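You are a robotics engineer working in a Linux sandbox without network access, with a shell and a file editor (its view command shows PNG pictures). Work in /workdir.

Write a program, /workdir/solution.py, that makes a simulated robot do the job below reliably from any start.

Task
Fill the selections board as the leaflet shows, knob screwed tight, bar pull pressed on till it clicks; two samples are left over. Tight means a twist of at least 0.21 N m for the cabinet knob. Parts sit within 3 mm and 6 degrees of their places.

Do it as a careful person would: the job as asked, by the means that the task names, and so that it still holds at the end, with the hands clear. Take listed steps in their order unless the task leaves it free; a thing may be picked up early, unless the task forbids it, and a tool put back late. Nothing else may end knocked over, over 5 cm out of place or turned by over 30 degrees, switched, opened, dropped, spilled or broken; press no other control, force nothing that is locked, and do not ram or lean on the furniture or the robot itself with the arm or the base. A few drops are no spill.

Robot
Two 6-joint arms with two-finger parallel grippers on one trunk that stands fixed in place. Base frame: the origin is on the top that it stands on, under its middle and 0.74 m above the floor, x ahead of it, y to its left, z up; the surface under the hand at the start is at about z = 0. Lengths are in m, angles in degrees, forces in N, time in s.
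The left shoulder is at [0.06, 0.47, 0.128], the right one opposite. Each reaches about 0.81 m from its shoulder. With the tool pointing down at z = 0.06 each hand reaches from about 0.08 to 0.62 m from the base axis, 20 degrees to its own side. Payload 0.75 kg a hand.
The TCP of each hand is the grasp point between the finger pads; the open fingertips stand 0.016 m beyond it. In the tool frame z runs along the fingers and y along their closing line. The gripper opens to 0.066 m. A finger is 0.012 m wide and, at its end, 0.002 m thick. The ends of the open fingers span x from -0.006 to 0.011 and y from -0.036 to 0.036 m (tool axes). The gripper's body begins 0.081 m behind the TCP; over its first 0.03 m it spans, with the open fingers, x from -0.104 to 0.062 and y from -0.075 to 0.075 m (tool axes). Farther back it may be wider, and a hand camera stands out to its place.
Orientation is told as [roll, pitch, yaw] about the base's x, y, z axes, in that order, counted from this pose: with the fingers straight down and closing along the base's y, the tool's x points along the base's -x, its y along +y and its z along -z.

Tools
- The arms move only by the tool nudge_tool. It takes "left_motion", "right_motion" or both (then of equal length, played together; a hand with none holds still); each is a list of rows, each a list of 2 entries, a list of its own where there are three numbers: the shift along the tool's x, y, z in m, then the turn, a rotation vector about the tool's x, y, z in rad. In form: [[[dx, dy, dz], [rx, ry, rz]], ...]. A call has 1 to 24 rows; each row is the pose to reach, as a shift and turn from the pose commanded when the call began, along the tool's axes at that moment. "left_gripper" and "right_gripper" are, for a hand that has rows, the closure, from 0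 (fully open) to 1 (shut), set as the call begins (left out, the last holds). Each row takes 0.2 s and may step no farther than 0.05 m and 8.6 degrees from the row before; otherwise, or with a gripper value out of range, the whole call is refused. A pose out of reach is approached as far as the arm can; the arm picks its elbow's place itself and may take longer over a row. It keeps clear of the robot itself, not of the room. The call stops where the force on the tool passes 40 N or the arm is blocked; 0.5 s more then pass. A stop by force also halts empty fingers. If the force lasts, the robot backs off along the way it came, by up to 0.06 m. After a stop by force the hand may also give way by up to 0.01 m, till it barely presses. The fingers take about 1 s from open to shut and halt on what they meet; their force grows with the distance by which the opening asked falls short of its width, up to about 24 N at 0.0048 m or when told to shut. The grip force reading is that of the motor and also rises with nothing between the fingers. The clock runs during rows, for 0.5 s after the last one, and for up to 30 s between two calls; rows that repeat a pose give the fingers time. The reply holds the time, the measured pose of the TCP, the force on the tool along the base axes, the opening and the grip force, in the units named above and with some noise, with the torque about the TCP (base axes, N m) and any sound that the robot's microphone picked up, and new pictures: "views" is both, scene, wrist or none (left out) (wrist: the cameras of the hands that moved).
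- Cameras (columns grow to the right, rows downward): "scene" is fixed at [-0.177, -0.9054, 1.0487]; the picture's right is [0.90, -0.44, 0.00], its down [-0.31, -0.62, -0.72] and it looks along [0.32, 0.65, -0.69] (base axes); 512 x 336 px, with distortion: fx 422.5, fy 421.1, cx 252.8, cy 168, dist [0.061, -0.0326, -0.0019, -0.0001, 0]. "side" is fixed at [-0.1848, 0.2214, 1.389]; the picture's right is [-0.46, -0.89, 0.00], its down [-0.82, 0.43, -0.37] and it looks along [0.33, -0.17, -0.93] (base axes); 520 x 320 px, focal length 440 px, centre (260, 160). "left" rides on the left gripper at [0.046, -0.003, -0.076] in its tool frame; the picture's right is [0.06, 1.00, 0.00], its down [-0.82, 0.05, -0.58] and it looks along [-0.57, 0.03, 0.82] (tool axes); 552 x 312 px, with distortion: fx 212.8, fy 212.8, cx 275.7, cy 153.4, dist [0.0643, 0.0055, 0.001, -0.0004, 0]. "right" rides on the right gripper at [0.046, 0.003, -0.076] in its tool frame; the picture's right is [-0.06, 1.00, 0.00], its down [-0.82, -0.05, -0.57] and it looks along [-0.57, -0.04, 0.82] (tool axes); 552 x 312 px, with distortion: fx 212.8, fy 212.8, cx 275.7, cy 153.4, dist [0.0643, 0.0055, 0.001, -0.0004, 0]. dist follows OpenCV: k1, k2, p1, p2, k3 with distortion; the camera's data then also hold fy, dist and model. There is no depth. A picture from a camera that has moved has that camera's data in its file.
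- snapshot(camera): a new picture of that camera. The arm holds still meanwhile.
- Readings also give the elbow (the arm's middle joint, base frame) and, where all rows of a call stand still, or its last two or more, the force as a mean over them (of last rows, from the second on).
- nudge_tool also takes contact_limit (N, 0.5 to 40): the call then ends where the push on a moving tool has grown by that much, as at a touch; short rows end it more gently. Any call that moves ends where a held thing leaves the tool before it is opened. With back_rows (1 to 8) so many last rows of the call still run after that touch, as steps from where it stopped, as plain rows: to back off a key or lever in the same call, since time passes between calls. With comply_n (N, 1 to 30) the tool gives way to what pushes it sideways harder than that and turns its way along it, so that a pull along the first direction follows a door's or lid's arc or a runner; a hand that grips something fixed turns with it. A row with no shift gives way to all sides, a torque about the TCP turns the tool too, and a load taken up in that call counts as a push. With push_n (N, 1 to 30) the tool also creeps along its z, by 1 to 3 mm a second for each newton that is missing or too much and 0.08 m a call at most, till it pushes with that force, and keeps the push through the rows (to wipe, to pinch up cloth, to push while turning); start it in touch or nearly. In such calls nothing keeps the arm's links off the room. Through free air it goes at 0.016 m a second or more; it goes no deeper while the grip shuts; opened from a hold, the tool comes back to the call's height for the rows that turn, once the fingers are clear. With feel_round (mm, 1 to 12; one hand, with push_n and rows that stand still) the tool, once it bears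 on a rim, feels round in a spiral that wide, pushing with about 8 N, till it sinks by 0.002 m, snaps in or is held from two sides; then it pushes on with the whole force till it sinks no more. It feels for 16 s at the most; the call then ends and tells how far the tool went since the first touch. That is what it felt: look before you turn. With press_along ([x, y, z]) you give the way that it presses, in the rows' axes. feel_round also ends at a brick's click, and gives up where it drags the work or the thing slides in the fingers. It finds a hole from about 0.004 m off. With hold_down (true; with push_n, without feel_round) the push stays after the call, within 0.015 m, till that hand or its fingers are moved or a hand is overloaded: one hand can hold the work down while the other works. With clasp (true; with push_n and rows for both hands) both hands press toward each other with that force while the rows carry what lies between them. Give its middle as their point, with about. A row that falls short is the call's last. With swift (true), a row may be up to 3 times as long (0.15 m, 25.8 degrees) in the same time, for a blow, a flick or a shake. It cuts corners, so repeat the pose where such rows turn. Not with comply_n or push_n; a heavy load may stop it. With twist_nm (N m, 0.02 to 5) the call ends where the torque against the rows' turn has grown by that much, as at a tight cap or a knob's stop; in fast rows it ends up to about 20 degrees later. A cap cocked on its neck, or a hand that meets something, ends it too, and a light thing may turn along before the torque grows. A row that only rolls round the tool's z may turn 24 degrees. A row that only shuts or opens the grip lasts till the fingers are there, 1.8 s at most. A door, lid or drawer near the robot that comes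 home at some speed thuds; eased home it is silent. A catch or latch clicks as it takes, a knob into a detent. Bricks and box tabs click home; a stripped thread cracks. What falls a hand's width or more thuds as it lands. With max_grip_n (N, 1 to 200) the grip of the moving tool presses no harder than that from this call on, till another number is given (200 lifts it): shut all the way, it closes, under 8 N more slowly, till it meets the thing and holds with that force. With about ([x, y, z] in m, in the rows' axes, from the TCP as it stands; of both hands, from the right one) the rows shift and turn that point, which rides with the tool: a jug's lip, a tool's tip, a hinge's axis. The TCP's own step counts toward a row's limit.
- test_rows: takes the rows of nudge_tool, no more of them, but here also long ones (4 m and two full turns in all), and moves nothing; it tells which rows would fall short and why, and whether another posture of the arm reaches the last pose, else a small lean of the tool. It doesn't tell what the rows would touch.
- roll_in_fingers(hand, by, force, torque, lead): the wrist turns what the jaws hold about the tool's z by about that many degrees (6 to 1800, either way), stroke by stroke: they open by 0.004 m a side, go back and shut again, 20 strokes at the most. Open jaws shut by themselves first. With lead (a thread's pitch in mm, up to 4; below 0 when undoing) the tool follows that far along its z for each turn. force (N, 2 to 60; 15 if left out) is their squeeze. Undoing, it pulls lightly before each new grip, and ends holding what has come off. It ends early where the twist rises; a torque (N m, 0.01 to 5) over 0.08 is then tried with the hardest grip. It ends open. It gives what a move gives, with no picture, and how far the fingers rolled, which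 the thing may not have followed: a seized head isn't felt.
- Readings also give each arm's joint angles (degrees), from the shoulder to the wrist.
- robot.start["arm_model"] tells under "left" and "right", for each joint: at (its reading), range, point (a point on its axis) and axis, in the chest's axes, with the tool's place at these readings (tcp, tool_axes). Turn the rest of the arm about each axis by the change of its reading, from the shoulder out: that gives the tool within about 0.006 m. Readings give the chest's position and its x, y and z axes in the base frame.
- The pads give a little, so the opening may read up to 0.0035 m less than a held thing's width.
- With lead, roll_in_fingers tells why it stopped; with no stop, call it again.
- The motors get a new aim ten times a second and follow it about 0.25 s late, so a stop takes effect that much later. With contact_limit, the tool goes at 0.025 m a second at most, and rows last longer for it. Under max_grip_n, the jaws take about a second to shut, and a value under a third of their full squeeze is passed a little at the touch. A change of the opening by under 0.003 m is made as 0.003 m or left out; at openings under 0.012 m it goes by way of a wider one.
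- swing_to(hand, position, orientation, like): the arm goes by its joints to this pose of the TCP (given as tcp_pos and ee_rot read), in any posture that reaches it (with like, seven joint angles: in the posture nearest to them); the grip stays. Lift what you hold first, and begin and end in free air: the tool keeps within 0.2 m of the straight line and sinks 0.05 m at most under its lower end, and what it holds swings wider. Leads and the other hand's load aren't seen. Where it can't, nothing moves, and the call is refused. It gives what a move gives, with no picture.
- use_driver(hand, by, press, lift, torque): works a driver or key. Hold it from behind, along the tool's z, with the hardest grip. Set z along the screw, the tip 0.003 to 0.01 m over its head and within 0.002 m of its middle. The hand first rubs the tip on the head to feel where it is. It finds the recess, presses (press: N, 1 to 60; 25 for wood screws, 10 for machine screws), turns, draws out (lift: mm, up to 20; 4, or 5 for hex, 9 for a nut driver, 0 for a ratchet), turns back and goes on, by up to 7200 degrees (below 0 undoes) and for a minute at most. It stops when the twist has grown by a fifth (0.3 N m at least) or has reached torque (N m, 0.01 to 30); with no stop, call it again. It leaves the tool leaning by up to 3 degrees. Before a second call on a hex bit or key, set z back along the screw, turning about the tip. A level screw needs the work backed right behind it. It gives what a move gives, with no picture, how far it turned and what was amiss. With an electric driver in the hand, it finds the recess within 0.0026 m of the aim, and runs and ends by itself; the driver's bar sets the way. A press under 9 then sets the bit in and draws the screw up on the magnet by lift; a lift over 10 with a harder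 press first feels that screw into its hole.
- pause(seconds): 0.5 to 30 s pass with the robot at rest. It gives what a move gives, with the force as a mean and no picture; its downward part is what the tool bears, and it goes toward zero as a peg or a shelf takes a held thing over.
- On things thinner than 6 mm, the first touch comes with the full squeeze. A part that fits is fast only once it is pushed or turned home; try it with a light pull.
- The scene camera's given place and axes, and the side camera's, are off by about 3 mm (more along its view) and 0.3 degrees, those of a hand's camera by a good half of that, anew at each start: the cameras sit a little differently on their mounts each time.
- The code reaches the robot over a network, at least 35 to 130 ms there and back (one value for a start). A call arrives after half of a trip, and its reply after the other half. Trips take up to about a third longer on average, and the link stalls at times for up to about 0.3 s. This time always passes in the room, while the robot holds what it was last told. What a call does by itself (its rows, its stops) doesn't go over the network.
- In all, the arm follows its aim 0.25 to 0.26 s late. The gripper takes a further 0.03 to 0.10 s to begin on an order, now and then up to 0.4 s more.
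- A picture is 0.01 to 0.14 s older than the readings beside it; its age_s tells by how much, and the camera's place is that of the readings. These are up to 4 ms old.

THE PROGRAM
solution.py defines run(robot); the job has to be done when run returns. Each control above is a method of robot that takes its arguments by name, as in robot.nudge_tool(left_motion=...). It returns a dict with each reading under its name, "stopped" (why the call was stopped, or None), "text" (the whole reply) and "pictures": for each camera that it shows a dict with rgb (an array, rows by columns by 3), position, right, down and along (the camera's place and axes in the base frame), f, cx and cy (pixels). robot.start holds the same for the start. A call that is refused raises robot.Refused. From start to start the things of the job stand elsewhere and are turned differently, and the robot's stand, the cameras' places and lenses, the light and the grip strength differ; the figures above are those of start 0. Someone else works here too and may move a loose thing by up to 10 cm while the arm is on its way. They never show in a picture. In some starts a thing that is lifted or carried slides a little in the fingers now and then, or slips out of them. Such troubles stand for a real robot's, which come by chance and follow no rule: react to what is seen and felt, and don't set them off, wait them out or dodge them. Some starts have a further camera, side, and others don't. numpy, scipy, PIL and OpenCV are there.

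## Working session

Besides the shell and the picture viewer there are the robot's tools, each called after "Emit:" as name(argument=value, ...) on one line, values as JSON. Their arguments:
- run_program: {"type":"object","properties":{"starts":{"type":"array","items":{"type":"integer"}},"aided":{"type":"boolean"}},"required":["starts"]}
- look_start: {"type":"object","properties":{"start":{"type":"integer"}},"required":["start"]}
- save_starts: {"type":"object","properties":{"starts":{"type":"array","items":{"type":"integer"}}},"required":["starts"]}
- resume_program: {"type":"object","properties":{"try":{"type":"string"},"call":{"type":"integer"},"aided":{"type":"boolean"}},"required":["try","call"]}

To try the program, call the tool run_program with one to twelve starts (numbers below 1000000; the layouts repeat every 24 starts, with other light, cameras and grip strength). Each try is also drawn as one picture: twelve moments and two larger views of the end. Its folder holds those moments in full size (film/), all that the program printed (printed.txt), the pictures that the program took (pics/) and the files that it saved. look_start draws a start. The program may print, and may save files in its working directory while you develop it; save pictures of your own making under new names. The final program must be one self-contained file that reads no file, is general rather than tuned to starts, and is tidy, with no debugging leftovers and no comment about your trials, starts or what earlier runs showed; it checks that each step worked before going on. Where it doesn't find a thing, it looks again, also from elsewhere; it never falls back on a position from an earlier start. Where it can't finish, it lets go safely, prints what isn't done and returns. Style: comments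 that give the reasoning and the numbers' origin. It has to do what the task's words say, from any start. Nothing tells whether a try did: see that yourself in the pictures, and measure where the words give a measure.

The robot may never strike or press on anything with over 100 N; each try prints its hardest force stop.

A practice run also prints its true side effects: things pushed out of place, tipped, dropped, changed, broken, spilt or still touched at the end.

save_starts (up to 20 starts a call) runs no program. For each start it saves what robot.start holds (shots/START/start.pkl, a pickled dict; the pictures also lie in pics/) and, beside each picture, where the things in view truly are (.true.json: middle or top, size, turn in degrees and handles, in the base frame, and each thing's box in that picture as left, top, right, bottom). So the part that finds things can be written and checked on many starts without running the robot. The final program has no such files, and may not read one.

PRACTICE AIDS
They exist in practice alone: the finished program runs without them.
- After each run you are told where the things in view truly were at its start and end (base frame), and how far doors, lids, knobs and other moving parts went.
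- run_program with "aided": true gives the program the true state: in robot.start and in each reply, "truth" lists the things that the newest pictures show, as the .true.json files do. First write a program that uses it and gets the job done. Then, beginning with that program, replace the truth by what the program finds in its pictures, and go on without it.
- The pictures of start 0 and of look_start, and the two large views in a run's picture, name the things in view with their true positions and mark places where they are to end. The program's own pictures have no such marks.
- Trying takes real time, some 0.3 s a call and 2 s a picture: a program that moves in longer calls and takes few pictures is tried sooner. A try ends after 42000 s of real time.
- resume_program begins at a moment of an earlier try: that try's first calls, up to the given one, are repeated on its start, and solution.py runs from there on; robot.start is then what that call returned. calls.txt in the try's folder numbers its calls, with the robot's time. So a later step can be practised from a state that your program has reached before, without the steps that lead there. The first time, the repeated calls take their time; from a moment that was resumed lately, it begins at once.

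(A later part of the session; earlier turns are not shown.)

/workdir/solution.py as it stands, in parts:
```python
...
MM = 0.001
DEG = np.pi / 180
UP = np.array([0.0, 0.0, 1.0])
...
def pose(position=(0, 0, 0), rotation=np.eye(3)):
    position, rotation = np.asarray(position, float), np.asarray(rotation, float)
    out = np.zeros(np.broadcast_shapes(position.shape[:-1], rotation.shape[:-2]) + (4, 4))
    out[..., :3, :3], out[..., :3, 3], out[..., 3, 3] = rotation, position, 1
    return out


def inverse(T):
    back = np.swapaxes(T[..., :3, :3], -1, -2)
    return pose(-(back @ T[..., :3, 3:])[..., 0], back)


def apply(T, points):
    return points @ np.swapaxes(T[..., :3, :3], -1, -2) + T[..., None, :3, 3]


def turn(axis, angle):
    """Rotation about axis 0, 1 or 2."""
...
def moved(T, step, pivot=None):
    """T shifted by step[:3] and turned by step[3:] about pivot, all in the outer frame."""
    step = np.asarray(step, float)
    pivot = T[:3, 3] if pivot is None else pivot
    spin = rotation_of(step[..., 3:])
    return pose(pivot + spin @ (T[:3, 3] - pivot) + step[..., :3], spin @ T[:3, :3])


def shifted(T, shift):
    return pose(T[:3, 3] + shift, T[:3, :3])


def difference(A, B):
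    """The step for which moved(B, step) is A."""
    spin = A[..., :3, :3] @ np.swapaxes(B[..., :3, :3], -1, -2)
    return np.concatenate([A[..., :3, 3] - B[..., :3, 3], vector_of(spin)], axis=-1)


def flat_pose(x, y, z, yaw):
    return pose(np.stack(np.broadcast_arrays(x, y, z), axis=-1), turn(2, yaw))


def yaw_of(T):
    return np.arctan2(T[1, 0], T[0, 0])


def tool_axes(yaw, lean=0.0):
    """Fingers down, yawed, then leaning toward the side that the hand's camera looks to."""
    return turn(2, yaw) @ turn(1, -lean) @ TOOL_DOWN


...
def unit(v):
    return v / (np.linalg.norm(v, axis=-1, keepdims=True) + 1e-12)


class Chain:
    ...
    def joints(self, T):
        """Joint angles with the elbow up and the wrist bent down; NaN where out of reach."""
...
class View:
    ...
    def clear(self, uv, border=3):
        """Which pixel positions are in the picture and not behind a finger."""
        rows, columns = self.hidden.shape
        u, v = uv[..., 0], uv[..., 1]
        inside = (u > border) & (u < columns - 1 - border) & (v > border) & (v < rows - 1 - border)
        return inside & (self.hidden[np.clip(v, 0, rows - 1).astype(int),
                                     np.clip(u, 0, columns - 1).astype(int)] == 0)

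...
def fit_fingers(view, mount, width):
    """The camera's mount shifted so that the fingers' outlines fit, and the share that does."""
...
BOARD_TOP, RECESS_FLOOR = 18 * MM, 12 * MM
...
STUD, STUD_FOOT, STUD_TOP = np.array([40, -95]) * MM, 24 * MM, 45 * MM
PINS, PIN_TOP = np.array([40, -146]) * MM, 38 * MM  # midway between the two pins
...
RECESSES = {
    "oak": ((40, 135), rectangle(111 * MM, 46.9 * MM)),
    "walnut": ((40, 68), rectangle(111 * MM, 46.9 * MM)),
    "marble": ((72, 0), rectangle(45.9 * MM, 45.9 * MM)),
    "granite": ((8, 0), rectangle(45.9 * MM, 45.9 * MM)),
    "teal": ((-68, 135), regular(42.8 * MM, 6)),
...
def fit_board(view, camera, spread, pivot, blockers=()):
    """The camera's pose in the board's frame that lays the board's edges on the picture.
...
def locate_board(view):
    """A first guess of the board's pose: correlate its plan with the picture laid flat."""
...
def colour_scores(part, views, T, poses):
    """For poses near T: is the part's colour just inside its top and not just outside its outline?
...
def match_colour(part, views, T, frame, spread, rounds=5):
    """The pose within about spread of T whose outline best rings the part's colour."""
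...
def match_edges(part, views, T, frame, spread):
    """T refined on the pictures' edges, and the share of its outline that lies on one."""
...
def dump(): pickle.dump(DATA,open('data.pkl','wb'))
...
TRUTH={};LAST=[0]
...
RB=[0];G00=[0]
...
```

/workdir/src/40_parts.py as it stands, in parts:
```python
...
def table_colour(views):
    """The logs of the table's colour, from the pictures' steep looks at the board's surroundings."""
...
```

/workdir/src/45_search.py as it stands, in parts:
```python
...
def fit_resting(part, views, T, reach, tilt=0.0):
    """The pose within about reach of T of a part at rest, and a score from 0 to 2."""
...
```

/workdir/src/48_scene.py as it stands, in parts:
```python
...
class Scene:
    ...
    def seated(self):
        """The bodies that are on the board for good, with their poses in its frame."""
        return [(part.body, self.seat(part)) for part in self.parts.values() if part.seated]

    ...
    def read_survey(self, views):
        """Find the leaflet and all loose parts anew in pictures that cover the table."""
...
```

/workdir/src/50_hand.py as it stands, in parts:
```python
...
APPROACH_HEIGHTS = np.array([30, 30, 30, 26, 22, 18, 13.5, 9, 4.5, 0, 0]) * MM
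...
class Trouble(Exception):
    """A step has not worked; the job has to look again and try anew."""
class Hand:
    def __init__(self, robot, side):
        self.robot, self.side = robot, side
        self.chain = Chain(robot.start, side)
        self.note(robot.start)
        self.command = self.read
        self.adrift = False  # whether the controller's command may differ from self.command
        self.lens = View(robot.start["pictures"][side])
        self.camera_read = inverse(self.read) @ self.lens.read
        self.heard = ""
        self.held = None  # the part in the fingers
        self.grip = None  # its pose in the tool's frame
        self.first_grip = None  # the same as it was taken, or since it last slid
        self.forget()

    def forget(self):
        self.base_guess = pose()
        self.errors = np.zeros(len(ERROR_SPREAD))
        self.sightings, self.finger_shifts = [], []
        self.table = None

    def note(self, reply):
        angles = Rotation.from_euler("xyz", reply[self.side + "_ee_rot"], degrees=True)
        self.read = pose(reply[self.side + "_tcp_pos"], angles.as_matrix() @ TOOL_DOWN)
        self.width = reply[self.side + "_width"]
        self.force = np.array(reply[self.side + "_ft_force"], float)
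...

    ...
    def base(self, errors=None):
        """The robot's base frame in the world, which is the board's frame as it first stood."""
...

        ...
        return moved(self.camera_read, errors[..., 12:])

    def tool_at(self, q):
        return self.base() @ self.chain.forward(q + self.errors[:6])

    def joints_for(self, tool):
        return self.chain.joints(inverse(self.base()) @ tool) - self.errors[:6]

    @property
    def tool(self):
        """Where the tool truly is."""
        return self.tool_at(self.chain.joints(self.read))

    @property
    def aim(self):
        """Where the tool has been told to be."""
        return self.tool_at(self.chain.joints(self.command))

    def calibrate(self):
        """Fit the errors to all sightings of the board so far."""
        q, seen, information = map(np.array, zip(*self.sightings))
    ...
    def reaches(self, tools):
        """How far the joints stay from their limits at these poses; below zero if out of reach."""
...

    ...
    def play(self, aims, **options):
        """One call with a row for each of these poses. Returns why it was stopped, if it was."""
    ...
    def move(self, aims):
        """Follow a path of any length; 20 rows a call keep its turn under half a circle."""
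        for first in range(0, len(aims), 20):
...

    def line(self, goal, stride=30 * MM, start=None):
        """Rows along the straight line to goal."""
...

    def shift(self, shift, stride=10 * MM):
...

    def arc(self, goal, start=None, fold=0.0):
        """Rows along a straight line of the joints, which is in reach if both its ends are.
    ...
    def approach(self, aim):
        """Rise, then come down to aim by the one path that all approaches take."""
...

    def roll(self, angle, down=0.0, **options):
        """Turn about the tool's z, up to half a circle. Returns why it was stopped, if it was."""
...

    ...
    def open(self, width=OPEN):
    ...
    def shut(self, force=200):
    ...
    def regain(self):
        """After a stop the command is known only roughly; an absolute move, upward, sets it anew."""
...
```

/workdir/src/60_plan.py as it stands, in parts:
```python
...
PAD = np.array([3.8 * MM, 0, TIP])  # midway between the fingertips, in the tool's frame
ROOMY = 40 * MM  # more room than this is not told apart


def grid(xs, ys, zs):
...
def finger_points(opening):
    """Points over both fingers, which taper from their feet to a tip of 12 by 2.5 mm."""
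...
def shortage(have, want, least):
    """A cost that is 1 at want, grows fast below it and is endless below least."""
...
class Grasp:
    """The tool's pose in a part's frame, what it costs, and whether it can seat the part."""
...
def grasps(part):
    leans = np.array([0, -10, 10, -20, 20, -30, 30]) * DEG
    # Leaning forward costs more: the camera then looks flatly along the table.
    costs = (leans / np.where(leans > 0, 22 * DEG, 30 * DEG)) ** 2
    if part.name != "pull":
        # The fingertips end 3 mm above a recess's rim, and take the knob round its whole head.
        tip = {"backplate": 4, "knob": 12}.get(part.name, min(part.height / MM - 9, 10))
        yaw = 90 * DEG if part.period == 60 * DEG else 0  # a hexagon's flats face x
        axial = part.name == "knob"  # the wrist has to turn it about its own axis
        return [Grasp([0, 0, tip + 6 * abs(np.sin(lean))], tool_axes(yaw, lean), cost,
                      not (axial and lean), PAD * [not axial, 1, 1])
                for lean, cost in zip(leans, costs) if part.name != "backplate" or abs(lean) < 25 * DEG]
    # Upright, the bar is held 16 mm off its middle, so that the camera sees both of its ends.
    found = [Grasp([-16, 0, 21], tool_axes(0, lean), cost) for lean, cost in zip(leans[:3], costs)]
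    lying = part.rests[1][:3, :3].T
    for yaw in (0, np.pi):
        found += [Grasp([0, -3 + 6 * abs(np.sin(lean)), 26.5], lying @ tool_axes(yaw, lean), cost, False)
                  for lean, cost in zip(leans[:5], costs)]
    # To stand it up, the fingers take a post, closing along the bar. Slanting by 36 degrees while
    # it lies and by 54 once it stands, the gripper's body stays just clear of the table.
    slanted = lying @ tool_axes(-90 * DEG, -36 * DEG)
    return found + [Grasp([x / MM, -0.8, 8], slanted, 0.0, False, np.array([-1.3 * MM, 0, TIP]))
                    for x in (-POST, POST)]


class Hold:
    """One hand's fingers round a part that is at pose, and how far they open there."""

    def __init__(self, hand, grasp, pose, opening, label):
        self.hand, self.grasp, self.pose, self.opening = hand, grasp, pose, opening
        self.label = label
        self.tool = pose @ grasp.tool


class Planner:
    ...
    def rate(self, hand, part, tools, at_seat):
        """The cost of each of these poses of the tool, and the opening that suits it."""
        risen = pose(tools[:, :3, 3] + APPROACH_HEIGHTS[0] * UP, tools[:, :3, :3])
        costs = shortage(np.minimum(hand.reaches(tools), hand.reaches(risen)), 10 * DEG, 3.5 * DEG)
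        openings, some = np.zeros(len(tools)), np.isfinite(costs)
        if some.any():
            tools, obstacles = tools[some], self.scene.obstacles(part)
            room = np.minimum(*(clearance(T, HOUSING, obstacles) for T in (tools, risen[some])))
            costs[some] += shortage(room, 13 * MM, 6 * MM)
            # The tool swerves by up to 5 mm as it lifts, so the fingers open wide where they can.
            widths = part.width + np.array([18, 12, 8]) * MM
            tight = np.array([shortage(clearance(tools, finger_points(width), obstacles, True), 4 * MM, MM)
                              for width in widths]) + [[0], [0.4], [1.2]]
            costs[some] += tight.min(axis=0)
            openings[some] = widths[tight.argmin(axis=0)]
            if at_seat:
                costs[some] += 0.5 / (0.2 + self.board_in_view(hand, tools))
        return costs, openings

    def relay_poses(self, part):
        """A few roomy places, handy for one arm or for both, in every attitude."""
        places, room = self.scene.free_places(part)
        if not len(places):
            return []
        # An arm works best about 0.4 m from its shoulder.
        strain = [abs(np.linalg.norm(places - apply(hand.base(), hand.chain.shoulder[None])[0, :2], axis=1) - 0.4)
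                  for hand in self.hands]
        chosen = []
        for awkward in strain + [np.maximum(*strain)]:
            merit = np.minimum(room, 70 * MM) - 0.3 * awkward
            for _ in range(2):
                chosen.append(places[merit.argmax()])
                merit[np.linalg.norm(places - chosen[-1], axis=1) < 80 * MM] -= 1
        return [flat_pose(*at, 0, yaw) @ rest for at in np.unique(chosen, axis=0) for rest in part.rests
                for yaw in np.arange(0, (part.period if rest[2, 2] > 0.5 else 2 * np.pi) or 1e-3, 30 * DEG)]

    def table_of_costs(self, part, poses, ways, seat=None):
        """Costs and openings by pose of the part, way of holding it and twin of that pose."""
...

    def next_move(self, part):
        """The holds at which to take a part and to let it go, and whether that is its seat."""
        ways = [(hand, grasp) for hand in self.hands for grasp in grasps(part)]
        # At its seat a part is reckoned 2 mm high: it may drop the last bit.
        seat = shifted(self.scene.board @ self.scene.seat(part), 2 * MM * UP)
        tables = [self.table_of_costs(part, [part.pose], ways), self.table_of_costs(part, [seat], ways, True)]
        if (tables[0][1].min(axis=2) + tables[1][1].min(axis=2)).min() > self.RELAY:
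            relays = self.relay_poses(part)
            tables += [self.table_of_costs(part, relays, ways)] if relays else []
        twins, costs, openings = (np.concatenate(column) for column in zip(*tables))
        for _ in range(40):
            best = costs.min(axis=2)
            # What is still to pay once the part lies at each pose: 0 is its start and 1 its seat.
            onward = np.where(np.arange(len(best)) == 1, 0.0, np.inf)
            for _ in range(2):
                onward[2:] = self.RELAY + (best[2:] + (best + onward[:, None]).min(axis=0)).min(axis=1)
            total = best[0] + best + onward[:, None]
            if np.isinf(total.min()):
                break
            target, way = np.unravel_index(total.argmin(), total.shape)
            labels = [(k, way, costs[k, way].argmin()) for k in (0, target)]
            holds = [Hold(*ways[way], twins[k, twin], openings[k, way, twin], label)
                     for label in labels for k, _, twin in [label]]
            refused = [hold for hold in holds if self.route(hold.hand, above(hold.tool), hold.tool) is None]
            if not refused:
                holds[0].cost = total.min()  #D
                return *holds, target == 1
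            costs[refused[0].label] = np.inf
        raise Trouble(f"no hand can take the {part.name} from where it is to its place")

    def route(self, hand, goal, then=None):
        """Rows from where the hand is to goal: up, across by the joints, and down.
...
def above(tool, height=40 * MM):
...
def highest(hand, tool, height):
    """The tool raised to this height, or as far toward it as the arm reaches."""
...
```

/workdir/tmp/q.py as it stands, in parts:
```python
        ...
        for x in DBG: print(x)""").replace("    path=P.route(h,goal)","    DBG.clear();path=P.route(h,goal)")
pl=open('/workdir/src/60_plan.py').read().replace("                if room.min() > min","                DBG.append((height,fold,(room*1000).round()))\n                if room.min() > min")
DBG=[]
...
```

```bash
cd /workdir && ls runs/019_start21 runs/019_start21/pics | head -24; head -5 runs/019_start21/calls.txt | cut -c1-200; du -sh runs; df -h . | tail -1
python3 - <<'EOF'
s=open('src/50_hand.py').read()
s=s.replace('''        self.note(robot.start)
''','''        self.outward = np.sign(self.chain.shoulder[1])  # 1 for the left arm, -1 for the right
        self.note(robot.start)
''',1)
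s=s.replace('''        self.first_grip = None  # the same as it was taken, or since it last slid
''','''        self.first_grip = None  # the same as it was taken, or since it last slid
        self.source = None  # the hold at which it was taken
''',1)
s=s.replace('''    @property
    def rolled(self):
        """The wrist's commanded turn about the tool's z."""
        return self.chain.mirror * self.chain.joints(self.command)[5]
''','''    def wound(self, tools):
        """The last joint's right-hand turn about the tool's z at these poses."""
        return self.chain.mirror * self.joints_for(tools)[..., 5]

    def wind_to(self, angle):
        for half in [(angle - self.wound(self.aim)) / 2] * 2:
            if self.roll(half):
                self.adrift = True
                raise Trouble(f"the {self.side} wrist was stopped")
''',1)
s+='''

class Descent:
    """Learns, by repeating an approach, by how much the aim has to lead the goal."""

    LIMIT = np.repeat([12 * MM, 4 * DEG], 3)  # friction alone never asks for more

    def __init__(self, hand):
        self.hand, self.goal, self.count = hand, None, 0
        self.lead = np.array([0, 0, -2 * MM, 0, 0, 0])

    def to(self, goal):
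        self.goal = goal
        self.hand.approach(moved(goal, self.lead))

    def learn(self, tool):
        """Take in where the last approach has ended, and tell by how far that missed."""
        miss = difference(tool, self.goal)
        self.count += 1
        # The falling gain averages over the joints' jerks.
        self.lead = np.clip(self.lead - max(self.count**-0.7, 0.35) * miss, -self.LIMIT, self.LIMIT)
        return np.linalg.norm(miss[:3])

    def rehearse(self, goal, tolerance, tries=4):
        for _ in range(tries):
            self.to(goal)
            miss = self.learn(self.hand.tool)
            if miss < tolerance:
                break
        return miss
'''
open('src/50_hand.py','w').write(s)

s=open('src/60_plan.py').read()
s=s.replace('''        risen = pose(tools[:, :3, 3] + APPROACH_HEIGHTS[0] * UP, tools[:, :3, :3])
        costs = shortage(np.minimum(hand.reaches(tools), hand.reaches(risen)), 10 * DEG, 3.5 * DEG)
''','''        risen = pose(tools[:, :3, 3] + 50 * MM * UP, tools[:, :3, :3])  # where approaches begin
        costs = shortage(np.minimum(hand.reaches(tools), hand.reaches(risen)), 10 * DEG, 3.5 * DEG)
        if at_seat and part.name == "knob":
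            costs[hand.wound(tools) > 165 * DEG - FIRST_TURN] = np.inf
''')
s=s.replace('''ROOMY = 40 * MM  # more room than this is not told apart
''','''ROOMY = 40 * MM  # more room than this is not told apart
FIRST_TURN = 255 * DEG  # the wrist's turn that works the knob onto its stud before it is let go
''')
s=s.replace('''    def __init__(self, hand, grasp, pose, opening, label):
        self.hand, self.grasp, self.pose, self.opening = hand, grasp, pose, opening
        self.label = label
''','''    def __init__(self, hand, grasp, pose, opening):
        self.hand, self.grasp, self.pose, self.opening = hand, grasp, pose, opening
''')
a=s.index('    def next_move(');b=s.index('            best = costs.min(axis=2)')
s=s[:a]+'''    def at_seat(self, part, ways):
        # At its seat a part is reckoned 2 mm high: it may drop the last bit.
        seat = shifted(self.scene.board @ self.scene.seat(part), 2 * MM * UP)
        return self.table_of_costs(part, [seat], ways, True)

    def best_at_seat(self, part, choices):
        """The best hold on a seated part with one of these grasps."""
        ways = [(hand, grasp) for hand in self.hands for grasp in choices]
        (twins,), (costs,), (openings,) = self.at_seat(part, ways)
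        if np.isinf(costs.min()):
            raise Trouble(f"no hand can get at the {part.name} on the board")
        way, twin = np.unravel_index(costs.argmin(), costs.shape)
        return Hold(*ways[way], shifted(twins[twin], -2 * MM * UP), openings[way, twin])

    def next_move(self, part, possible):
        """The holds at which to take a part and to let it go, and whether that is its seat.

        Holds that the test possible turns down are left out."""
        ways = [(hand, grasp) for hand in self.hands for grasp in grasps(part)]
        tables = [self.table_of_costs(part, [part.pose], ways), self.at_seat(part, ways)]
        relays = self.relay_poses(part)
        tables += [self.table_of_costs(part, relays, ways)] if relays else []
        twins, costs, openings = (np.concatenate(column) for column in zip(*tables))
        for _ in range(40):
'''+s[b:]
a=s.index('            labels = [(k, way');b=s.index('        raise Trouble(f"no hand can take')
s=s[:a]+'''            holds = []
            for k in (0, target):
                twin = costs[k, way].argmin()
                hold = Hold(*ways[way], twins[k, twin], openings[k, way, twin])
                hold.cost = total.min()  #D
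                if not possible(hold):
                    log('refused', part.name, k, way, twin)  #D
                    costs[k, way, twin] = np.inf
                    break
                holds.append(hold)
            else:
                return *holds, target == 1
'''+s[b:]
s=s.replace("            for _ in range(2):\n                onward[2:]","            for _ in range(2 * bool(relays)):\n                onward[2:]")
open('src/60_plan.py','w').write(s)
EOF
cat > src/70_job.py <<'EOF'
# --------------------------------------------------------------------------------------
# The job
# --------------------------------------------------------------------------------------
ORDER = [*RECESSES, "backplate", "knob", "pull"]  # as the leaflet numbers its steps
ENTRY = {"backplate": STUD_TOP, "knob": STUD_TOP, "pull": PIN_TOP}  # else a recess's rim

# Poses of the left tool, mirrored for the right one, as x, y, z in the base frame, yaw and lean.
PARK = (0.34, 0.42, 0.25, 0, 0)
FIRST_LOOKS = [(0.22, 0.10, 0.24, -25, 0), (0.20, 0.04, 0.28, -10, 0), (0.26, 0.20, 0.28, -60, 0)]
SURVEY = [(0.30, 0.42, 0.28, 60, 0), (0.44, 0.33, 0.28, 0, 15), (0.40, 0.20, 0.28, -35, 20),
          (0.36, 0.33, 0.28, 0, 5), (0.26, 0.30, 0.28, 0, 0), (0.17, 0.26, 0.28, 0, -5),
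          (0.12, 0.23, 0.28, 0, -20), (0.14, 0.24, 0.28, -90, 10), (0.24, 0.24, 0.28, -165, 0)]

# Looks at the board that set the joints' errors apart: the point looked at in mm, the tool's
# yaw, lean and roll, and the camera's distance.
BOARD_LOOKS = [((-20, 40), -70, 15, 0, 0.26), ((-40, 30), -30, 5, 12, 0.22), ((-50, 60), 10, 15, 0, 0.22),
               ((0, 80), -110, 5, -10, 0.22), ((-40, 60), -70, 25, 15, 0.19),
               ((-40, 90), -45, -5, -12, 0.19), ((20, 60), -90, 0, 10, 0.2)]

# Where to try a part, in mm along the tool's x and y, while it won't go in. The recesses leave
# 0.4 mm a side, and a part's place in the fingers is least certain along x.
OFFSETS = [(0, 0), (0, 0), (0.7, 0), (-0.7, 0), (0, 0.7), (0, -0.7), (1.4, 0), (-1.4, 0)]


def station(hand, x, y, z, yaw, lean):
    return hand.base() @ pose([x, hand.outward * y, z], tool_axes(hand.outward * yaw * DEG, lean * DEG))


def looking(hand, at, yaw, lean, roll, distance):
    """The tool's pose that has a point of the board in the picture's upper part, above the fingers."""
    axes = turn(2, hand.outward * yaw * DEG) @ turn(0, hand.outward * roll * DEG) @ tool_axes(0, lean * DEG)
    eye = apply(hand.mount(), distance * unit(np.array([[0, -0.46, 1]])))[0]
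    return pose([at[0] * MM, hand.outward * at[1] * MM, BOARD_TOP] - axes @ eye, axes)


def add_sighting(hand, view, shift, angle):
    """Refine a hand's errors on a picture of the board, taken from about where it thinks."""
    mount, share = fit_fingers(view, hand.camera_read, hand.width)
    if share > 0.6:
        hand.finger_shifts.append((mount - hand.camera_read)[:3, 3])
    camera, information, share = fit_board(view, view.pose, np.repeat([shift, angle], 3),
                                           view.pose[:3, 3] + 0.1 * view.pose[:3, 2])
    if share > 0.6:
        hand.sightings.append((view.joints, camera, information))
        hand.calibrate()
    return share > 0.6


def calibrate(hand):
    """Find the board, and from several looks at it the errors of this arm and its camera."""
    for first in FIRST_LOOKS:
        hand.forget()
        hand.move(hand.arc(station(hand, *first)))
        views = [hand.look()]
        hand.base_guess = inverse(locate_board(views[0]))
        views[0].pose = hand.base_guess @ views[0].pose
        if not add_sighting(hand, views[0], 12 * MM, 2.5 * DEG):
            continue
        for look in BOARD_LOOKS:
            goal = looking(hand, *look)
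            if hand.reaches(goal) > 4 * DEG:
                hand.move(hand.arc(goal))
                views.append(hand.look())
                doubt = 3 if len(hand.sightings) < 4 else 1
                add_sighting(hand, views[-1], doubt * 2 * MM, doubt * 0.5 * DEG)
        log('calibrated', hand.side, hand.calibrate(), hand.base()[:3, 3] * 1000)  #D
        if (hand.calibrate() < 2).sum() >= 5:  # residuals in units of their expected size
            for view in views:
                view.pose = hand.tool_at(view.joints) @ hand.mount()
            hand.table = table_colour(views)
            return
    raise Trouble(f"the {hand.side} hand's camera does not find the board")


class Job:
    def __init__(self, robot):
        self.hands = [Hand(robot, side) for side in ("left", "right")]
        self.scene = self.planner = None
        self.surveys = 0
        self.done = []

    def prepare(self):
        for hand in self.hands[::-1]:
            hand.move(hand.arc(station(hand, *PARK)))
        for hand in self.hands:
            calibrate(hand)
            hand.move(hand.arc(station(hand, *PARK)))
        self.scene = Scene(self.hands[0].base(), [hand.chain.shoulder for hand in self.hands])
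        self.planner = Planner(self.scene, self.hands)
        self.survey()

    # ---- getting about ----
    def travel(self, hand, goal):
        path = self.planner.route(hand, goal)
        if path is None:
            raise Trouble(f"the {hand.side} arm finds no clear way")
        hand.move(path)

    def park(self, hand):
        if np.linalg.norm(difference(station(hand, *PARK), hand.aim)) > 0.01:
            self.travel(hand, station(hand, *PARK))

    def make_way(self, hand):
        for other in self.hands:
            if other is not hand:
                self.park(other)

    def possible(self, hold):
        self.make_way(hold.hand)
        return self.planner.route(hold.hand, above(hold.tool), hold.tool) is not None

    def withdraw(self, hand, opening):
        """Open, and draw back along the fingers."""
        hand.open(opening)
        hand.shift(-45 * MM * hand.aim[:3, 2])
        if hand.adrift:
            hand.regain()

    # ---- looking ----
    def survey(self):
        """Look over the whole table with both hands, each time from slightly different places."""
        views = []
        vary = np.array([15 * MM, 15 * MM, 0, 20, 0]) * np.sin(self.surveys * np.array([2, 4, 0, 2, 0]))
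        self.surveys += 1
        for hand in self.hands:
            self.make_way(hand)
            hand.open()
            for look in SURVEY:
                path = self.planner.route(hand, station(hand, *(look + vary)))
                if path is None: log('survey skips', hand.side, look)  #D
                if path is not None:
                    hand.move(path)
                    views.append(hand.look())
        self.scene.read_survey(views)
        log_survey(self.scene)  #D

    def sight_loose(self, hand, part, reach):
        """Find a part anew near where it was. Returns the tool's pose at the picture."""
        view = hand.look()
        tilted = abs(part.pose[2, :3]).max() < np.cos(2 * DEG)
        found, score = fit_resting(part, [view], part.pose, reach, 3 * DEG * tilted)
        log('loose', part.name, mmd(difference(found, part.pose)), round(score, 2), fit=(part.name, found))  #D
        if score < FOUND:
            raise Trouble(f"the {part.name} is not where it was")
        part.pose = found
        return view.tool

    def sight_held(self, hand, view):
        """Measure how the part sits in the fingers. The pads leave it free only in their plane."""
        part, expected = hand.held, view.tool @ hand.first_grip
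        pads = view.tool @ pose(PAD - 4 * MM * UP)
        spread = np.array([2 * MM, 0.5 * MM, 2 * MM, 0.5 * DEG, 3 * DEG, 0.7 * DEG])
        found, share = match_edges(part, [view], expected, pads, spread)
        # Colour finds a part that has slid, but shadows mislead it, so it has to be clearly better.
        slid, _ = match_colour(part, [view], expected, pads, spread * [1.5, 1, 1.5, 0, 1.5, 0])
        slid, slid_share = match_edges(part, [view], slid, pads, spread)
        hand.grip = inverse(view.tool) @ (slid if slid_share > share + 0.1 else found)
        log('  held', mmd(difference(hand.grip, hand.first_grip)), round(share, 2), round(slid_share, 2), fit=(part.name, view.tool @ hand.grip))  #D
        if slid_share > share + 0.1:
            hand.first_grip = hand.grip

    def sight_board(self, view, part, at, fresh):
        """Measure the board's pose near a part's seat, past that part at its pose at.

        The board is loose, and an arm's errors differ from place to place."""
        board = self.scene.board
        if fresh:
            board = flat_pose(*board[:2, 3], 0, yaw_of(board))
        blockers = self.scene.seated() + [(part.body, inverse(board) @ at)]
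        for doubt in (4, 12) if fresh else (1, 4, 12):
            spread = np.array([doubt * MM, doubt * MM, 0.7 * MM, 0.15 * DEG, 0.15 * DEG, doubt / 4 * DEG])
            camera, _, share = fit_board(view, inverse(board) @ view.pose, spread,
                                         self.scene.seat(part)[:3, 3], blockers)
            log('  board', doubt, mmd(difference(view.pose @ inverse(camera) @ self.scene.seat(part), self.scene.seat(part))), round(share, 2))  #D
            if share > 0.5:
                self.scene.board = view.pose @ inverse(camera)
                return
        raise Trouble("the board does not show as expected")

    def sight_seated(self, hand, part, height=0.0):
        """How a part that should be this high over its seat is off it, or None if it is not there."""
        view = hand.look()
        seat = shifted(self.scene.seat(part), height * UP)
        self.sight_board(view, part, self.scene.board @ seat, True)
        expected = self.scene.board @ seat
        sunk = BOARD_TOP - RECESS_FLOOR if part.name in RECESSES else 1 * MM
        spread = np.array([0.7 * MM, 0.7 * MM, 3 * MM, 3 * DEG, 3 * DEG, DEG * (part.period > 0)])
        found, share = match_edges(part, [view], expected, expected, spread, sunk)
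        miss = difference(inverse(self.scene.board) @ found, self.scene.seat(part))
        log('seated', part.name, mmd(miss), round(share, 2), round(colour_scores(part, [view], found, found[None])[0], 2), truth(part.name), fit=(part.name, found))  #D
        return miss if share > 0.5 else None

    # ---- handling ----
    def take(self, part, hold):
        hand, grasp = hold.hand, hold.grasp
        part.pose = hold.pose
        hand.open(hold.opening)
        self.travel(hand, above(hold.tool))
        # First with the fingertips 6 mm over the part, which somebody may have moved meanwhile.
        hover = (apply(part.pose, part.body.corners)[:, 2].max() + 6 * MM
                 - apply(hold.tool, finger_points(hold.opening))[:, 2].min())
        descent = Descent(hand)
        descent.rehearse(above(hold.tool, hover), 0, 1)
        self.sight_loose(hand, part, 7 * MM)
        for _ in range(3):
            descent.rehearse(part.pose @ grasp.tool, MM, 3)
            tool = self.sight_loose(hand, part, 1.5 * MM)
            miss = difference(inverse(tool) @ part.pose, inverse(grasp.tool))
            if np.linalg.norm(miss[:3]) < 1.7 * MM:
                break
        log('take', part.name, hand.side, mmd(miss), descent.count)  #D
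        if np.linalg.norm(miss[:3]) > 4 * MM:
            raise Trouble(f"the fingers do not get down round the {part.name}")
        hand.shut()
        if not -4 * MM < hand.width - part.width < 1.5 * MM:
            raise Trouble(f"the fingers have not got hold of the {part.name}")
        # Shutting has centred and squared the part between the pads.
        hand.grip = hand.first_grip = moved(inverse(grasp.tool), miss * [1, 0, 1, 0, 1, 0])
        hand.held, hand.source = part, hold
        hand.source.pose = part.pose
        hand.shift(40 * MM * UP)

    def put(self, hold):
        """Set the held part down on the table."""
        hand, part = hold.hand, hold.hand.held
        goal = hold.pose @ inverse(hand.grip)
        self.travel(hand, above(goal))
        descent = Descent(hand)
        descent.rehearse(above(goal, 10 * MM), MM, 3)
        descent.to(above(goal, -3 * MM))  # far from the board, heights are known to about 3 mm
        part.pose = hold.pose
        log('put', part.name, mmd(difference(hand.tool @ hand.grip, hold.pose)))  #D
        self.withdraw(hand, hold.opening)

    def set_in(self, hold):
        """Bring the held part into its recess, or onto its stud or pins, and let it go."""
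        hand, part, scene = hold.hand, hold.hand.held, self.scene
        seat = pose(scene.seat(part)[:3, 3], (inverse(scene.board) @ hold.pose)[:3, :3])
        entry = ENTRY.get(part.name, BOARD_TOP) - seat[2, 3]

        def goal(height, offset=(0, 0)):
            return scene.board @ above(seat, height) @ inverse(hand.grip) @ pose([*offset, 0])

        def height():
            return (inverse(scene.board) @ hand.tool @ hand.grip)[2, 3] - seat[2, 3]

        def measure(fresh):
            view = hand.look()
            self.sight_held(hand, view)
            self.sight_board(view, part, view.tool @ hand.grip, fresh)
            return view.tool

        self.travel(hand, goal(entry + 25 * MM))
        measure(True)
        descent = Descent(hand)
        for offset in np.array(OFFSETS) * MM:
            # Rehearse to 3 mm over the entry until the part arrives true, then go on down.
            for _ in range(4):
                descent.to(goal(entry + 3 * MM, offset))
                tool = measure(False)
                descent.learn(tool)
                miss = difference(tool @ hand.grip, goal(entry + 3 * MM, offset) @ hand.grip)
                log(' hover', mmd(miss))  #D
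                if (np.hypot(*miss[:2]) < 0.5 * MM and abs(miss[2]) < MM
                        and (abs(miss[5]) < 0.3 * DEG or not part.period)):
                    break
            descent.to(goal(entry - 2 * MM, offset))
            if part.name == "knob":  # it finds the stud as it turns
                for _ in range(3):
                    hand.adrift |= bool(hand.roll(FIRST_TURN / 3, 0.6 * MM))
            else:
                hand.shift(-7 * MM * UP, 1.5 * MM)
            log('pushed', part.name, round((height() - entry) * 1000, 1), hand.force, hand.heard)  #D
            if height() < entry - 3.3 * MM:
                if part.name == "backplate":  # its stud is long, and the fingers end at the door's face
                    hand.shift((2 * MM - height()) * UP, 3 * MM)
                part.pose = scene.board @ above(seat, max(height(), 0))
                self.withdraw(hand, hold.opening)
                return
            if part.name == "knob":  # back first, in case the thread has caught after all
                hand.wind_to(hand.wound(goal(entry)))
        raise Trouble(f"the {part.name} does not go into its place")

    def bring(self, part):
        """Take a part to its seat, by way of the table where it needs a new grip."""
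        for _ in range(4):
            if part.pose is None:
                raise Trouble(f"the {part.name} is not to be seen")
            taking, giving, final = self.planner.next_move(part, self.possible)
            log('plan', part.name, taking.hand.side, round(taking.cost, 1), 'lean', lean_of(taking.tool), lean_of(giving.tool), 'open', mmd([taking.opening, giving.opening]), final, taking.hand.joints_for(np.array([taking.tool, giving.tool])).ravel() // DEG)  #D
            self.take(part, taking)
            if final:
                self.sight_held(taking.hand, taking.hand.look())
                taking.hand.heard = ""
                self.set_in(giving)
                height = (inverse(self.scene.board) @ part.pose - self.scene.seat(part))[2, 3]
                if self.sight_seated(taking.hand, part, height * (part.name == "knob")) is None:
                    raise Trouble(f"the {part.name} has not stayed in its place")
                part.seated = True
                return
            self.put(giving)
        raise Trouble(f"the {part.name} is no nearer to its place")

    # ---- making fast ----
    def hover_over(self, part, hold, height):
        """Bring a hand to this height over a seated part. Returns its goal there and its descent."""
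        hand = hold.hand
        on_board = inverse(self.scene.board) @ hold.tool
        self.make_way(hand)
        hand.open(hold.opening)
        self.travel(hand, above(hold.tool, height + 20 * MM))
        self.sight_board(hand.look(), part, self.scene.board @ self.scene.seat(part), True)
        goal, descent = self.scene.board @ on_board, Descent(hand)
        descent.rehearse(above(goal, height), 0.7 * MM)
        return goal, descent

    def press(self, part, most):
        """Press on a seated part's middle with the shut fingers, till it snaps or with most newtons."""
        # The fingertips lie across the pull's bar, so that they cannot slip off it.
        hold = self.planner.best_at_seat(part, [Grasp([0, 0, part.height / MM], tool_axes(90 * DEG))])
        hand, hold.opening = hold.hand, 0.0
        goal, descent = self.hover_over(part, hold, 14 * MM)
        descent.to(above(goal, 4 * MM))
        hand.heard, start = "", hand.aim
        for _ in range(20):  # the arm yields about 1 mm for each newton
            stopped = hand.play(hand.line(above(hand.aim, -2.5 * MM), 1.5 * MM))
            log(' press', mmd(difference(hand.tool, goal)), hand.force, hand.heard)  #D
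            hand.adrift |= bool(stopped)
            if stopped or "snap" in hand.heard or hand.force[2] > most:
                break
        hand.move(hand.line(above(start), 10 * MM))
        if hand.adrift:
            hand.regain()
        hand.open()
        return hand

    def last_turn(self, hand):
        """Turn the knob on in small steps with a firm grip. Tells whether it came up tight."""
        hand.shut()
        twists = []
        for _ in range(30):
            hand.adrift |= bool(hand.roll(DEG))
            twists.append(hand.twist)
            # The wrist's friction adds 0.06 N m to the reading, so 0.38 is well over the 0.21
            # asked for. A weak grip slips before that, and then the reading levels off.
            if twists[-1] > 0.38 or len(twists) > 7 and min(twists[-5:]) > 0.31:
                log(' twists', np.array(twists))  #D
                return True
        log(' twists', np.array(twists))  #D
        return False

    def screw_tight(self, knob):
        hold = self.planner.best_at_seat(knob, grasps(knob))
        hand = hold.hand
        goal, descent = self.hover_over(knob, hold, 28 * MM)
        descent.rehearse(above(goal, 2.5 * MM), 0.7 * MM)  # it has about 5 mm to go
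        for _ in range(16):
            # A light grip slips rather than wrench the thread where the knob comes up at speed.
            hand.shut(10)
            if abs(hand.width - knob.width) > 4 * MM:
                raise Trouble("the fingers have not got hold of the knob")
            half = (150 * DEG - hand.wound(hand.aim)) / 2
            stiff = any(hand.roll(half, twist_nm=0.12) for _ in range(2))
            log(' stroke', stiff, hand.twist, hand.width, mmd(difference(hand.tool, goal))[:3], truth('knob'))  #D
            hand.adrift |= stiff
            hand.open(knob.width + 12 * MM)
            if stiff:
                hand.wind_to(min(hand.wound(hand.aim), 90 * DEG))
                tight = self.last_turn(hand)
                hand.open(knob.width + 12 * MM)
                if tight:
                    hand.wind_to(hand.wound(goal))
                    self.withdraw(hand, hold.opening)
                    return hand
            hand.wind_to(-150 * DEG)
        raise Trouble("the knob turns without coming tight")

    def make_fast(self, part):
        if part.name == "knob":
            self.sight_seated(self.screw_tight(part), part)
        elif part.name == "pull" and not any("snap" in hand.heard for hand in self.hands):
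            hand = self.press(part, 34)  # a push fit takes up to 25 N, and friction adds to the reading
            self.sight_seated(hand, part)
            if "snap" not in hand.heard:
                raise Trouble("the pull has not clicked")

    # ---- the whole ----
    def let_go(self):
        """Put back whatever is held, and bring both hands clear."""
        for hand in self.hands:
            if hand.held:
                hand.regain()
                self.put(hand.source)
            elif hand.aim[2, 3] < 0.1 or hand.adrift:
                hand.open(hand.width + 12 * MM)
                hand.regain()
                hand.move(hand.line(highest(hand, hand.aim, 70 * MM), 10 * MM))
        for hand in self.hands:
            self.park(hand)

    def fit(self, part):
        for attempt in range(5):
            try:
                if attempt:
                    self.let_go()
                    self.survey()
                if not part.seated:
                    self.bring(part)
                self.make_fast(part)
                self.done.append(part.name)
                return
            except Trouble as trouble:
                log('TROUBLE', trouble, truth(part.name))  #D
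                print(f"{part.name}: {trouble}")
        raise Trouble(f"the {part.name} could not be fitted, and the later steps have to wait for it")


def run(robot):
    job = Job(robot)
    try:
        job.prepare()
        for name in ORDER:
            job.fit(job.scene.parts[name])
    except Trouble as trouble:
        print(f"Giving up: {trouble}")
    try:
        job.let_go()
    except Trouble as trouble:
        print(f"The hands are not clear: {trouble}")
    left = [name for name in ORDER if name not in job.done]
    print("Not done: " + ", ".join(left) if left else "The board is filled.")
EOF
cat > dev/debug.py <<'EOF'


import pickle
np.set_printoptions(precision=2,suppress=True,linewidth=240)
DATA=[];TRUTH={};RB=[None];LOG=open('log.txt','w');B0=[]
def short(n): return {'knob backplate':'backplate','cabinet knob':'knob','bar pull':'pull','selections board':'board','selections leaflet':'leaflet'}.get(n,n.split()[0])
class Rb:
    def __init__(s,robot): s.r=robot;s.start=robot.start;s.Refused=robot.Refused;s.take(robot.start);s.n=0;s.t=0;s.f=open('moves.txt','w')
    def take(s,r):
        for t in r.get('truth') or []: TRUTH[short(t['name'])]=t
        if 'board' in TRUTH and not B0: B0.append(np.array(TRUTH['board']['centre'])*[1,1,0])
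        return r
    def __getattr__(s,n):
        def call(**k):
            r=s.take(getattr(s.r,n)(**k));s.n+=1;s.t=r.get('time_s',s.t)
            side='left' if 'left_motion' in k or k.get('hand')=='left' else 'right'
            extra=[l[:250] for l in r['text'].split('\n') if 'joints allow' not in l and 'every row' not in l and not l.startswith(('left_','right_','chest','time','stops so far','picture')) and l]
            if n=='test_rows':
                if extra: print(s.n,n,extra,file=s.f,flush=True)
            elif n!='snapshot':
                print(s.n,r['time_s'],n[:5],side[0],len(k.get(side+'_motion',[])),{a:(round(b,3) if isinstance(b,float) else b) for a,b in k.items() if 'motion' not in a},r[side+'_tcp_pos'],r[side+'_ft_force'],r[side+'_width'],extra,file=s.f,flush=True)
                if extra: log('!!',n,extra)
            return r
        return call
def log(*a,fit=None):
    print(RB[0].n,*a,file=LOG,flush=True)
    if fit: DATA[-1].setdefault('fits',[]).append(fit)
def mmd(d):
    d=np.array(d,float);return np.r_[d[:3]*1000,d[3:]/DEG].round(1)
def lean_of(T): return round(np.degrees(np.arccos(np.clip(-T[2,2],-1,1)))*np.sign(-T[2,0]+1e-9))
def truth(name):
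    t=TRUTH.get(name)
    return f"T{((np.array(t['centre'])-B0[0])*1000).round()} y{t['yaw']} t{t['tilt']}" if t and B0 else ''
def keep(h,view):
    DATA.append(dict(n=RB[0].n,side=h.side,read=view.read,pose=view.pose,tool=view.tool,focal=view.focal,centre=view.centre,dist=view.dist,joints=view.joints,width=h.width,mount=h.mount(),table=h.table,first_grip=h.first_grip,grip=h.grip,held=h.held and h.held.name,board=JOB[0].scene.board if JOB and JOB[0].scene else None,seated=[k for k,p in JOB[0].scene.parts.items() if p.seated] if JOB and JOB[0].scene else []))
def log_survey(S):
    log('survey',S.leaflet is not None and mmd(difference(S.leaflet,pose()))[[0,1,5]],*[f"{k}:{'MISSING' if p.pose is None else (p.pose[:3,3]*1000).round()}"+(f'{p.score:.1f}' if p.pose is not None else '') for k,p in S.parts.items() if not p.seated])
JOB=[];job_init=Job.__init__
def init(self,robot): JOB.append(self);job_init(self,robot)
Job.__init__=init
run0=run
def run(robot):
    RB[0]=Rb(robot)
    try: run0(RB[0])
    finally: pickle.dump(DATA,open('data.pkl','wb'));print('calls',RB[0].n,'t',RB[0].t)
EOF
cat > dev/mk.sh <<'EOF'
#!/bin/bash
cd /workdir; cat src/[0-8]*.py dev/debug.py "$@" > solution.py; python3 -m py_compile solution.py
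EOF
cat > dev/final.sh <<'EOF'
#!/bin/bash
cd /workdir; cat src/[0-8]*.py | grep -v '#D$' > solution.py; python3 -m py_compile solution.py
EOF
chmod +x dev/*.sh; echo >> src/60_plan.py; echo >> src/60_plan.py; tail -c 100 src/50_hand.py | od -c | tail -3; printf '\n\n' >> src/50_hand.py; dev/mk.sh
```

```text
runs/019_start21:
calls.txt
data.pkl
detail.txt
film
film.png
log.txt
pics
printed.txt
solution.py

runs/019_start21/pics:
000_left.json
000_left.png
000_right.json
000_right.png
000_scene.json
000_scene.png
000_side.json
000_side.png
005_right.json
005_right.png
007_right.json
007_right.png
1 1.0 s nudge_tool
2 4.3 s nudge_tool
3 7.1 s nudge_tool
4 7.2 s snapshot
5 9.5 s nudge_tool
1.1G	runs
/dev/vda        252G  2.7G   79G   4% /
0000120                                   r   e   t   u   r   n       m
0000140   i   s   s  \n
0000144
```

Emit:
run_program(starts=[0,2], aided=true)

```text
start 0: the program ran to its end; ended at 1154 s after 801 calls; force stops 0; side effects: none; picture: runs/020_start0/film.png
truly, at the start (base frame, m): oak flooring sample middle [0.467, 0.389, 0.01], turned 93.0 degrees; walnut flooring sample middle [0.329, 0.212, 0.01], turned -92.0 degrees; marble counter sample middle [0.243, 0.337, 0.01], turned 102.0 degrees; granite counter sample middle [0.221, 0.249, 0.01], turned 84.0 degrees; teal hexagon tile middle [0.299, -0.309, 0.009], turned -155.0 degrees; orange hexagon tile middle [0.192, -0.435, 0.009], turned -36.0 degrees; green paint puck middle [0.301, -0.422, 0.009], turned -17.0 degrees; blue paint puck middle [0.151, -0.107, 0.009], turned 67.0 degrees; yellow paint puck middle [0.096, -0.282, 0.009], turned 169.0 degrees; knob backplate middle [0.46, -0.319, 0.005], turned 104.0 degrees; cabinet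 knob middle [0.237, -0.226, 0.015], turned -81.0 degrees; bar pull middle [0.381, -0.417, 0.007], turned 0.0 degrees; selections board middle [0.305, -0.01, 0.023], turned -90.0 degrees; ash flooring sample middle [0.36, 0.3, 0.01], turned -90.0 degrees; pink paint puck middle [0.222, -0.31, 0.009], turned -90.0 degrees; selections leaflet middle [0.606, -0.007, 0.133], turned -87.0 degrees
truly, at the end (base frame, m): oak flooring sample middle [0.342, 0.123, 0.025], turned 89.0 degrees; walnut flooring sample middle [0.343, 0.056, 0.022], turned -91.0 degrees; marble counter sample middle [0.375, -0.013, 0.022], turned 179.0 degrees; granite counter sample middle [0.31, -0.011, 0.022], turned 89.0 degrees; teal hexagon tile middle [0.236, 0.125, 0.021], turned 149.0 degrees; orange hexagon tile middle [0.236, 0.058, 0.021], turned -91.0 degrees; green paint puck middle [0.235, -0.023, 0.021], turned 116.0 degrees; blue paint puck middle [0.234, -0.083, 0.021], turned -173.0 degrees; yellow paint puck middle [0.233, -0.143, 0.021], turned 50.0 degrees; knob backplate middle [0.342, -0.108, 0.03], turned -151.0 degrees; cabinet knob middle [0.342, -0.107, 0.05], turned -62.0 degrees; bar pull middle [0.341, -0.158, 0.047], turned -91.0 degrees; ash flooring sample middle [0.36, 0.3, 0.01], turned -90.0 degrees; pink paint puck middle [0.222, -0.31, 0.009], turned -90.0 degrees; porch column middle [0.428, 0.795, 0.024], turned -90.0 degrees
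knob: the right arm finds no clear way
pull: the pull is not where it was
The board is filled.
calls 801 t 1153.5

start 2: the program ran to its end; ended at 536 s after 365 calls; force stops 0; side effects: none; picture: runs/020_start2/film.png
truly, at the start (base frame, m): oak flooring sample middle [0.518, 0.463, 0.01], turned -89.0 degrees; walnut flooring sample middle [0.344, 0.283, 0.01], turned -94.0 degrees; marble counter sample middle [0.229, 0.447, 0.01], turned -46.0 degrees; granite counter sample middle [0.218, 0.324, 0.01], turned -137.0 degrees; teal hexagon tile middle [0.109, -0.196, 0.009], turned 135.0 degrees; orange hexagon tile middle [0.316, -0.211, 0.009], turned 38.0 degrees; green paint puck middle [0.13, -0.298, 0.009], turned 146.0 degrees; blue paint puck middle [0.379, -0.332, 0.009], turned 71.0 degrees; yellow paint puck middle [0.574, -0.294, 0.009], turned 56.0 degrees; knob backplate middle [0.482, -0.439, 0.005], turned -18.0 degrees; cabinet knob middle [0.311, -0.33, 0.015], turned -19.0 degrees; bar pull middle [0.459, -0.25, 0.007], turned -71.0 degrees; ash flooring sample middle [0.36, 0.35, 0.01], turned -90.0 degrees; selections leaflet middle [0.56, 0.072, 0.133], turned -83.0 degrees; selections board middle [0.305, 0.04, 0.023], turned -90.0 degrees; pink paint puck middle [0.222, -0.26, 0.009], turned -90.0 degrees
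truly, at the end (base frame, m): oak flooring sample middle [0.345, 0.175, 0.022], turned -90.0 degrees; walnut flooring sample middle [0.345, 0.108, 0.022], turned -90.0 degrees; marble counter sample middle [0.377, 0.04, 0.022], turned 90.0 degrees; granite counter sample middle [0.312, 0.04, 0.022], turned -180.0 degrees; teal hexagon tile middle [0.115, -0.202, 0.009], turned 117.0 degrees; orange hexagon tile middle [0.316, -0.211, 0.009], turned 38.0 degrees; green paint puck middle [0.13, -0.298, 0.009], turned 146.0 degrees; blue paint puck middle [0.379, -0.332, 0.009], turned 71.0 degrees; yellow paint puck middle [0.574, -0.294, 0.009], turned 56.0 degrees; knob backplate middle [0.482, -0.439, 0.005], turned -18.0 degrees; cabinet knob middle [0.311, -0.33, 0.015], turned -19.0 degrees; bar pull middle [0.459, -0.25, 0.007], turned -71.0 degrees; pink paint puck middle [0.222, -0.26, 0.009], turned -90.0 degrees; selections board middle [0.305, 0.04, 0.023], turned -90.0 degrees
oak: the fingers do not get down round the oak
teal: the left arm could not follow a path
teal: the left arm finds no clear way
teal: the left arm finds no clear way
teal: the left arm finds no clear way
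teal: the left arm finds no clear way
Giving up: the teal could not be fitted, and the later steps have to wait for it
The hands are not clear: the left arm finds no clear way
Not done: teal, orange, green, blue, yellow, backplate, knob, pull
calls 365 t 536.0
```

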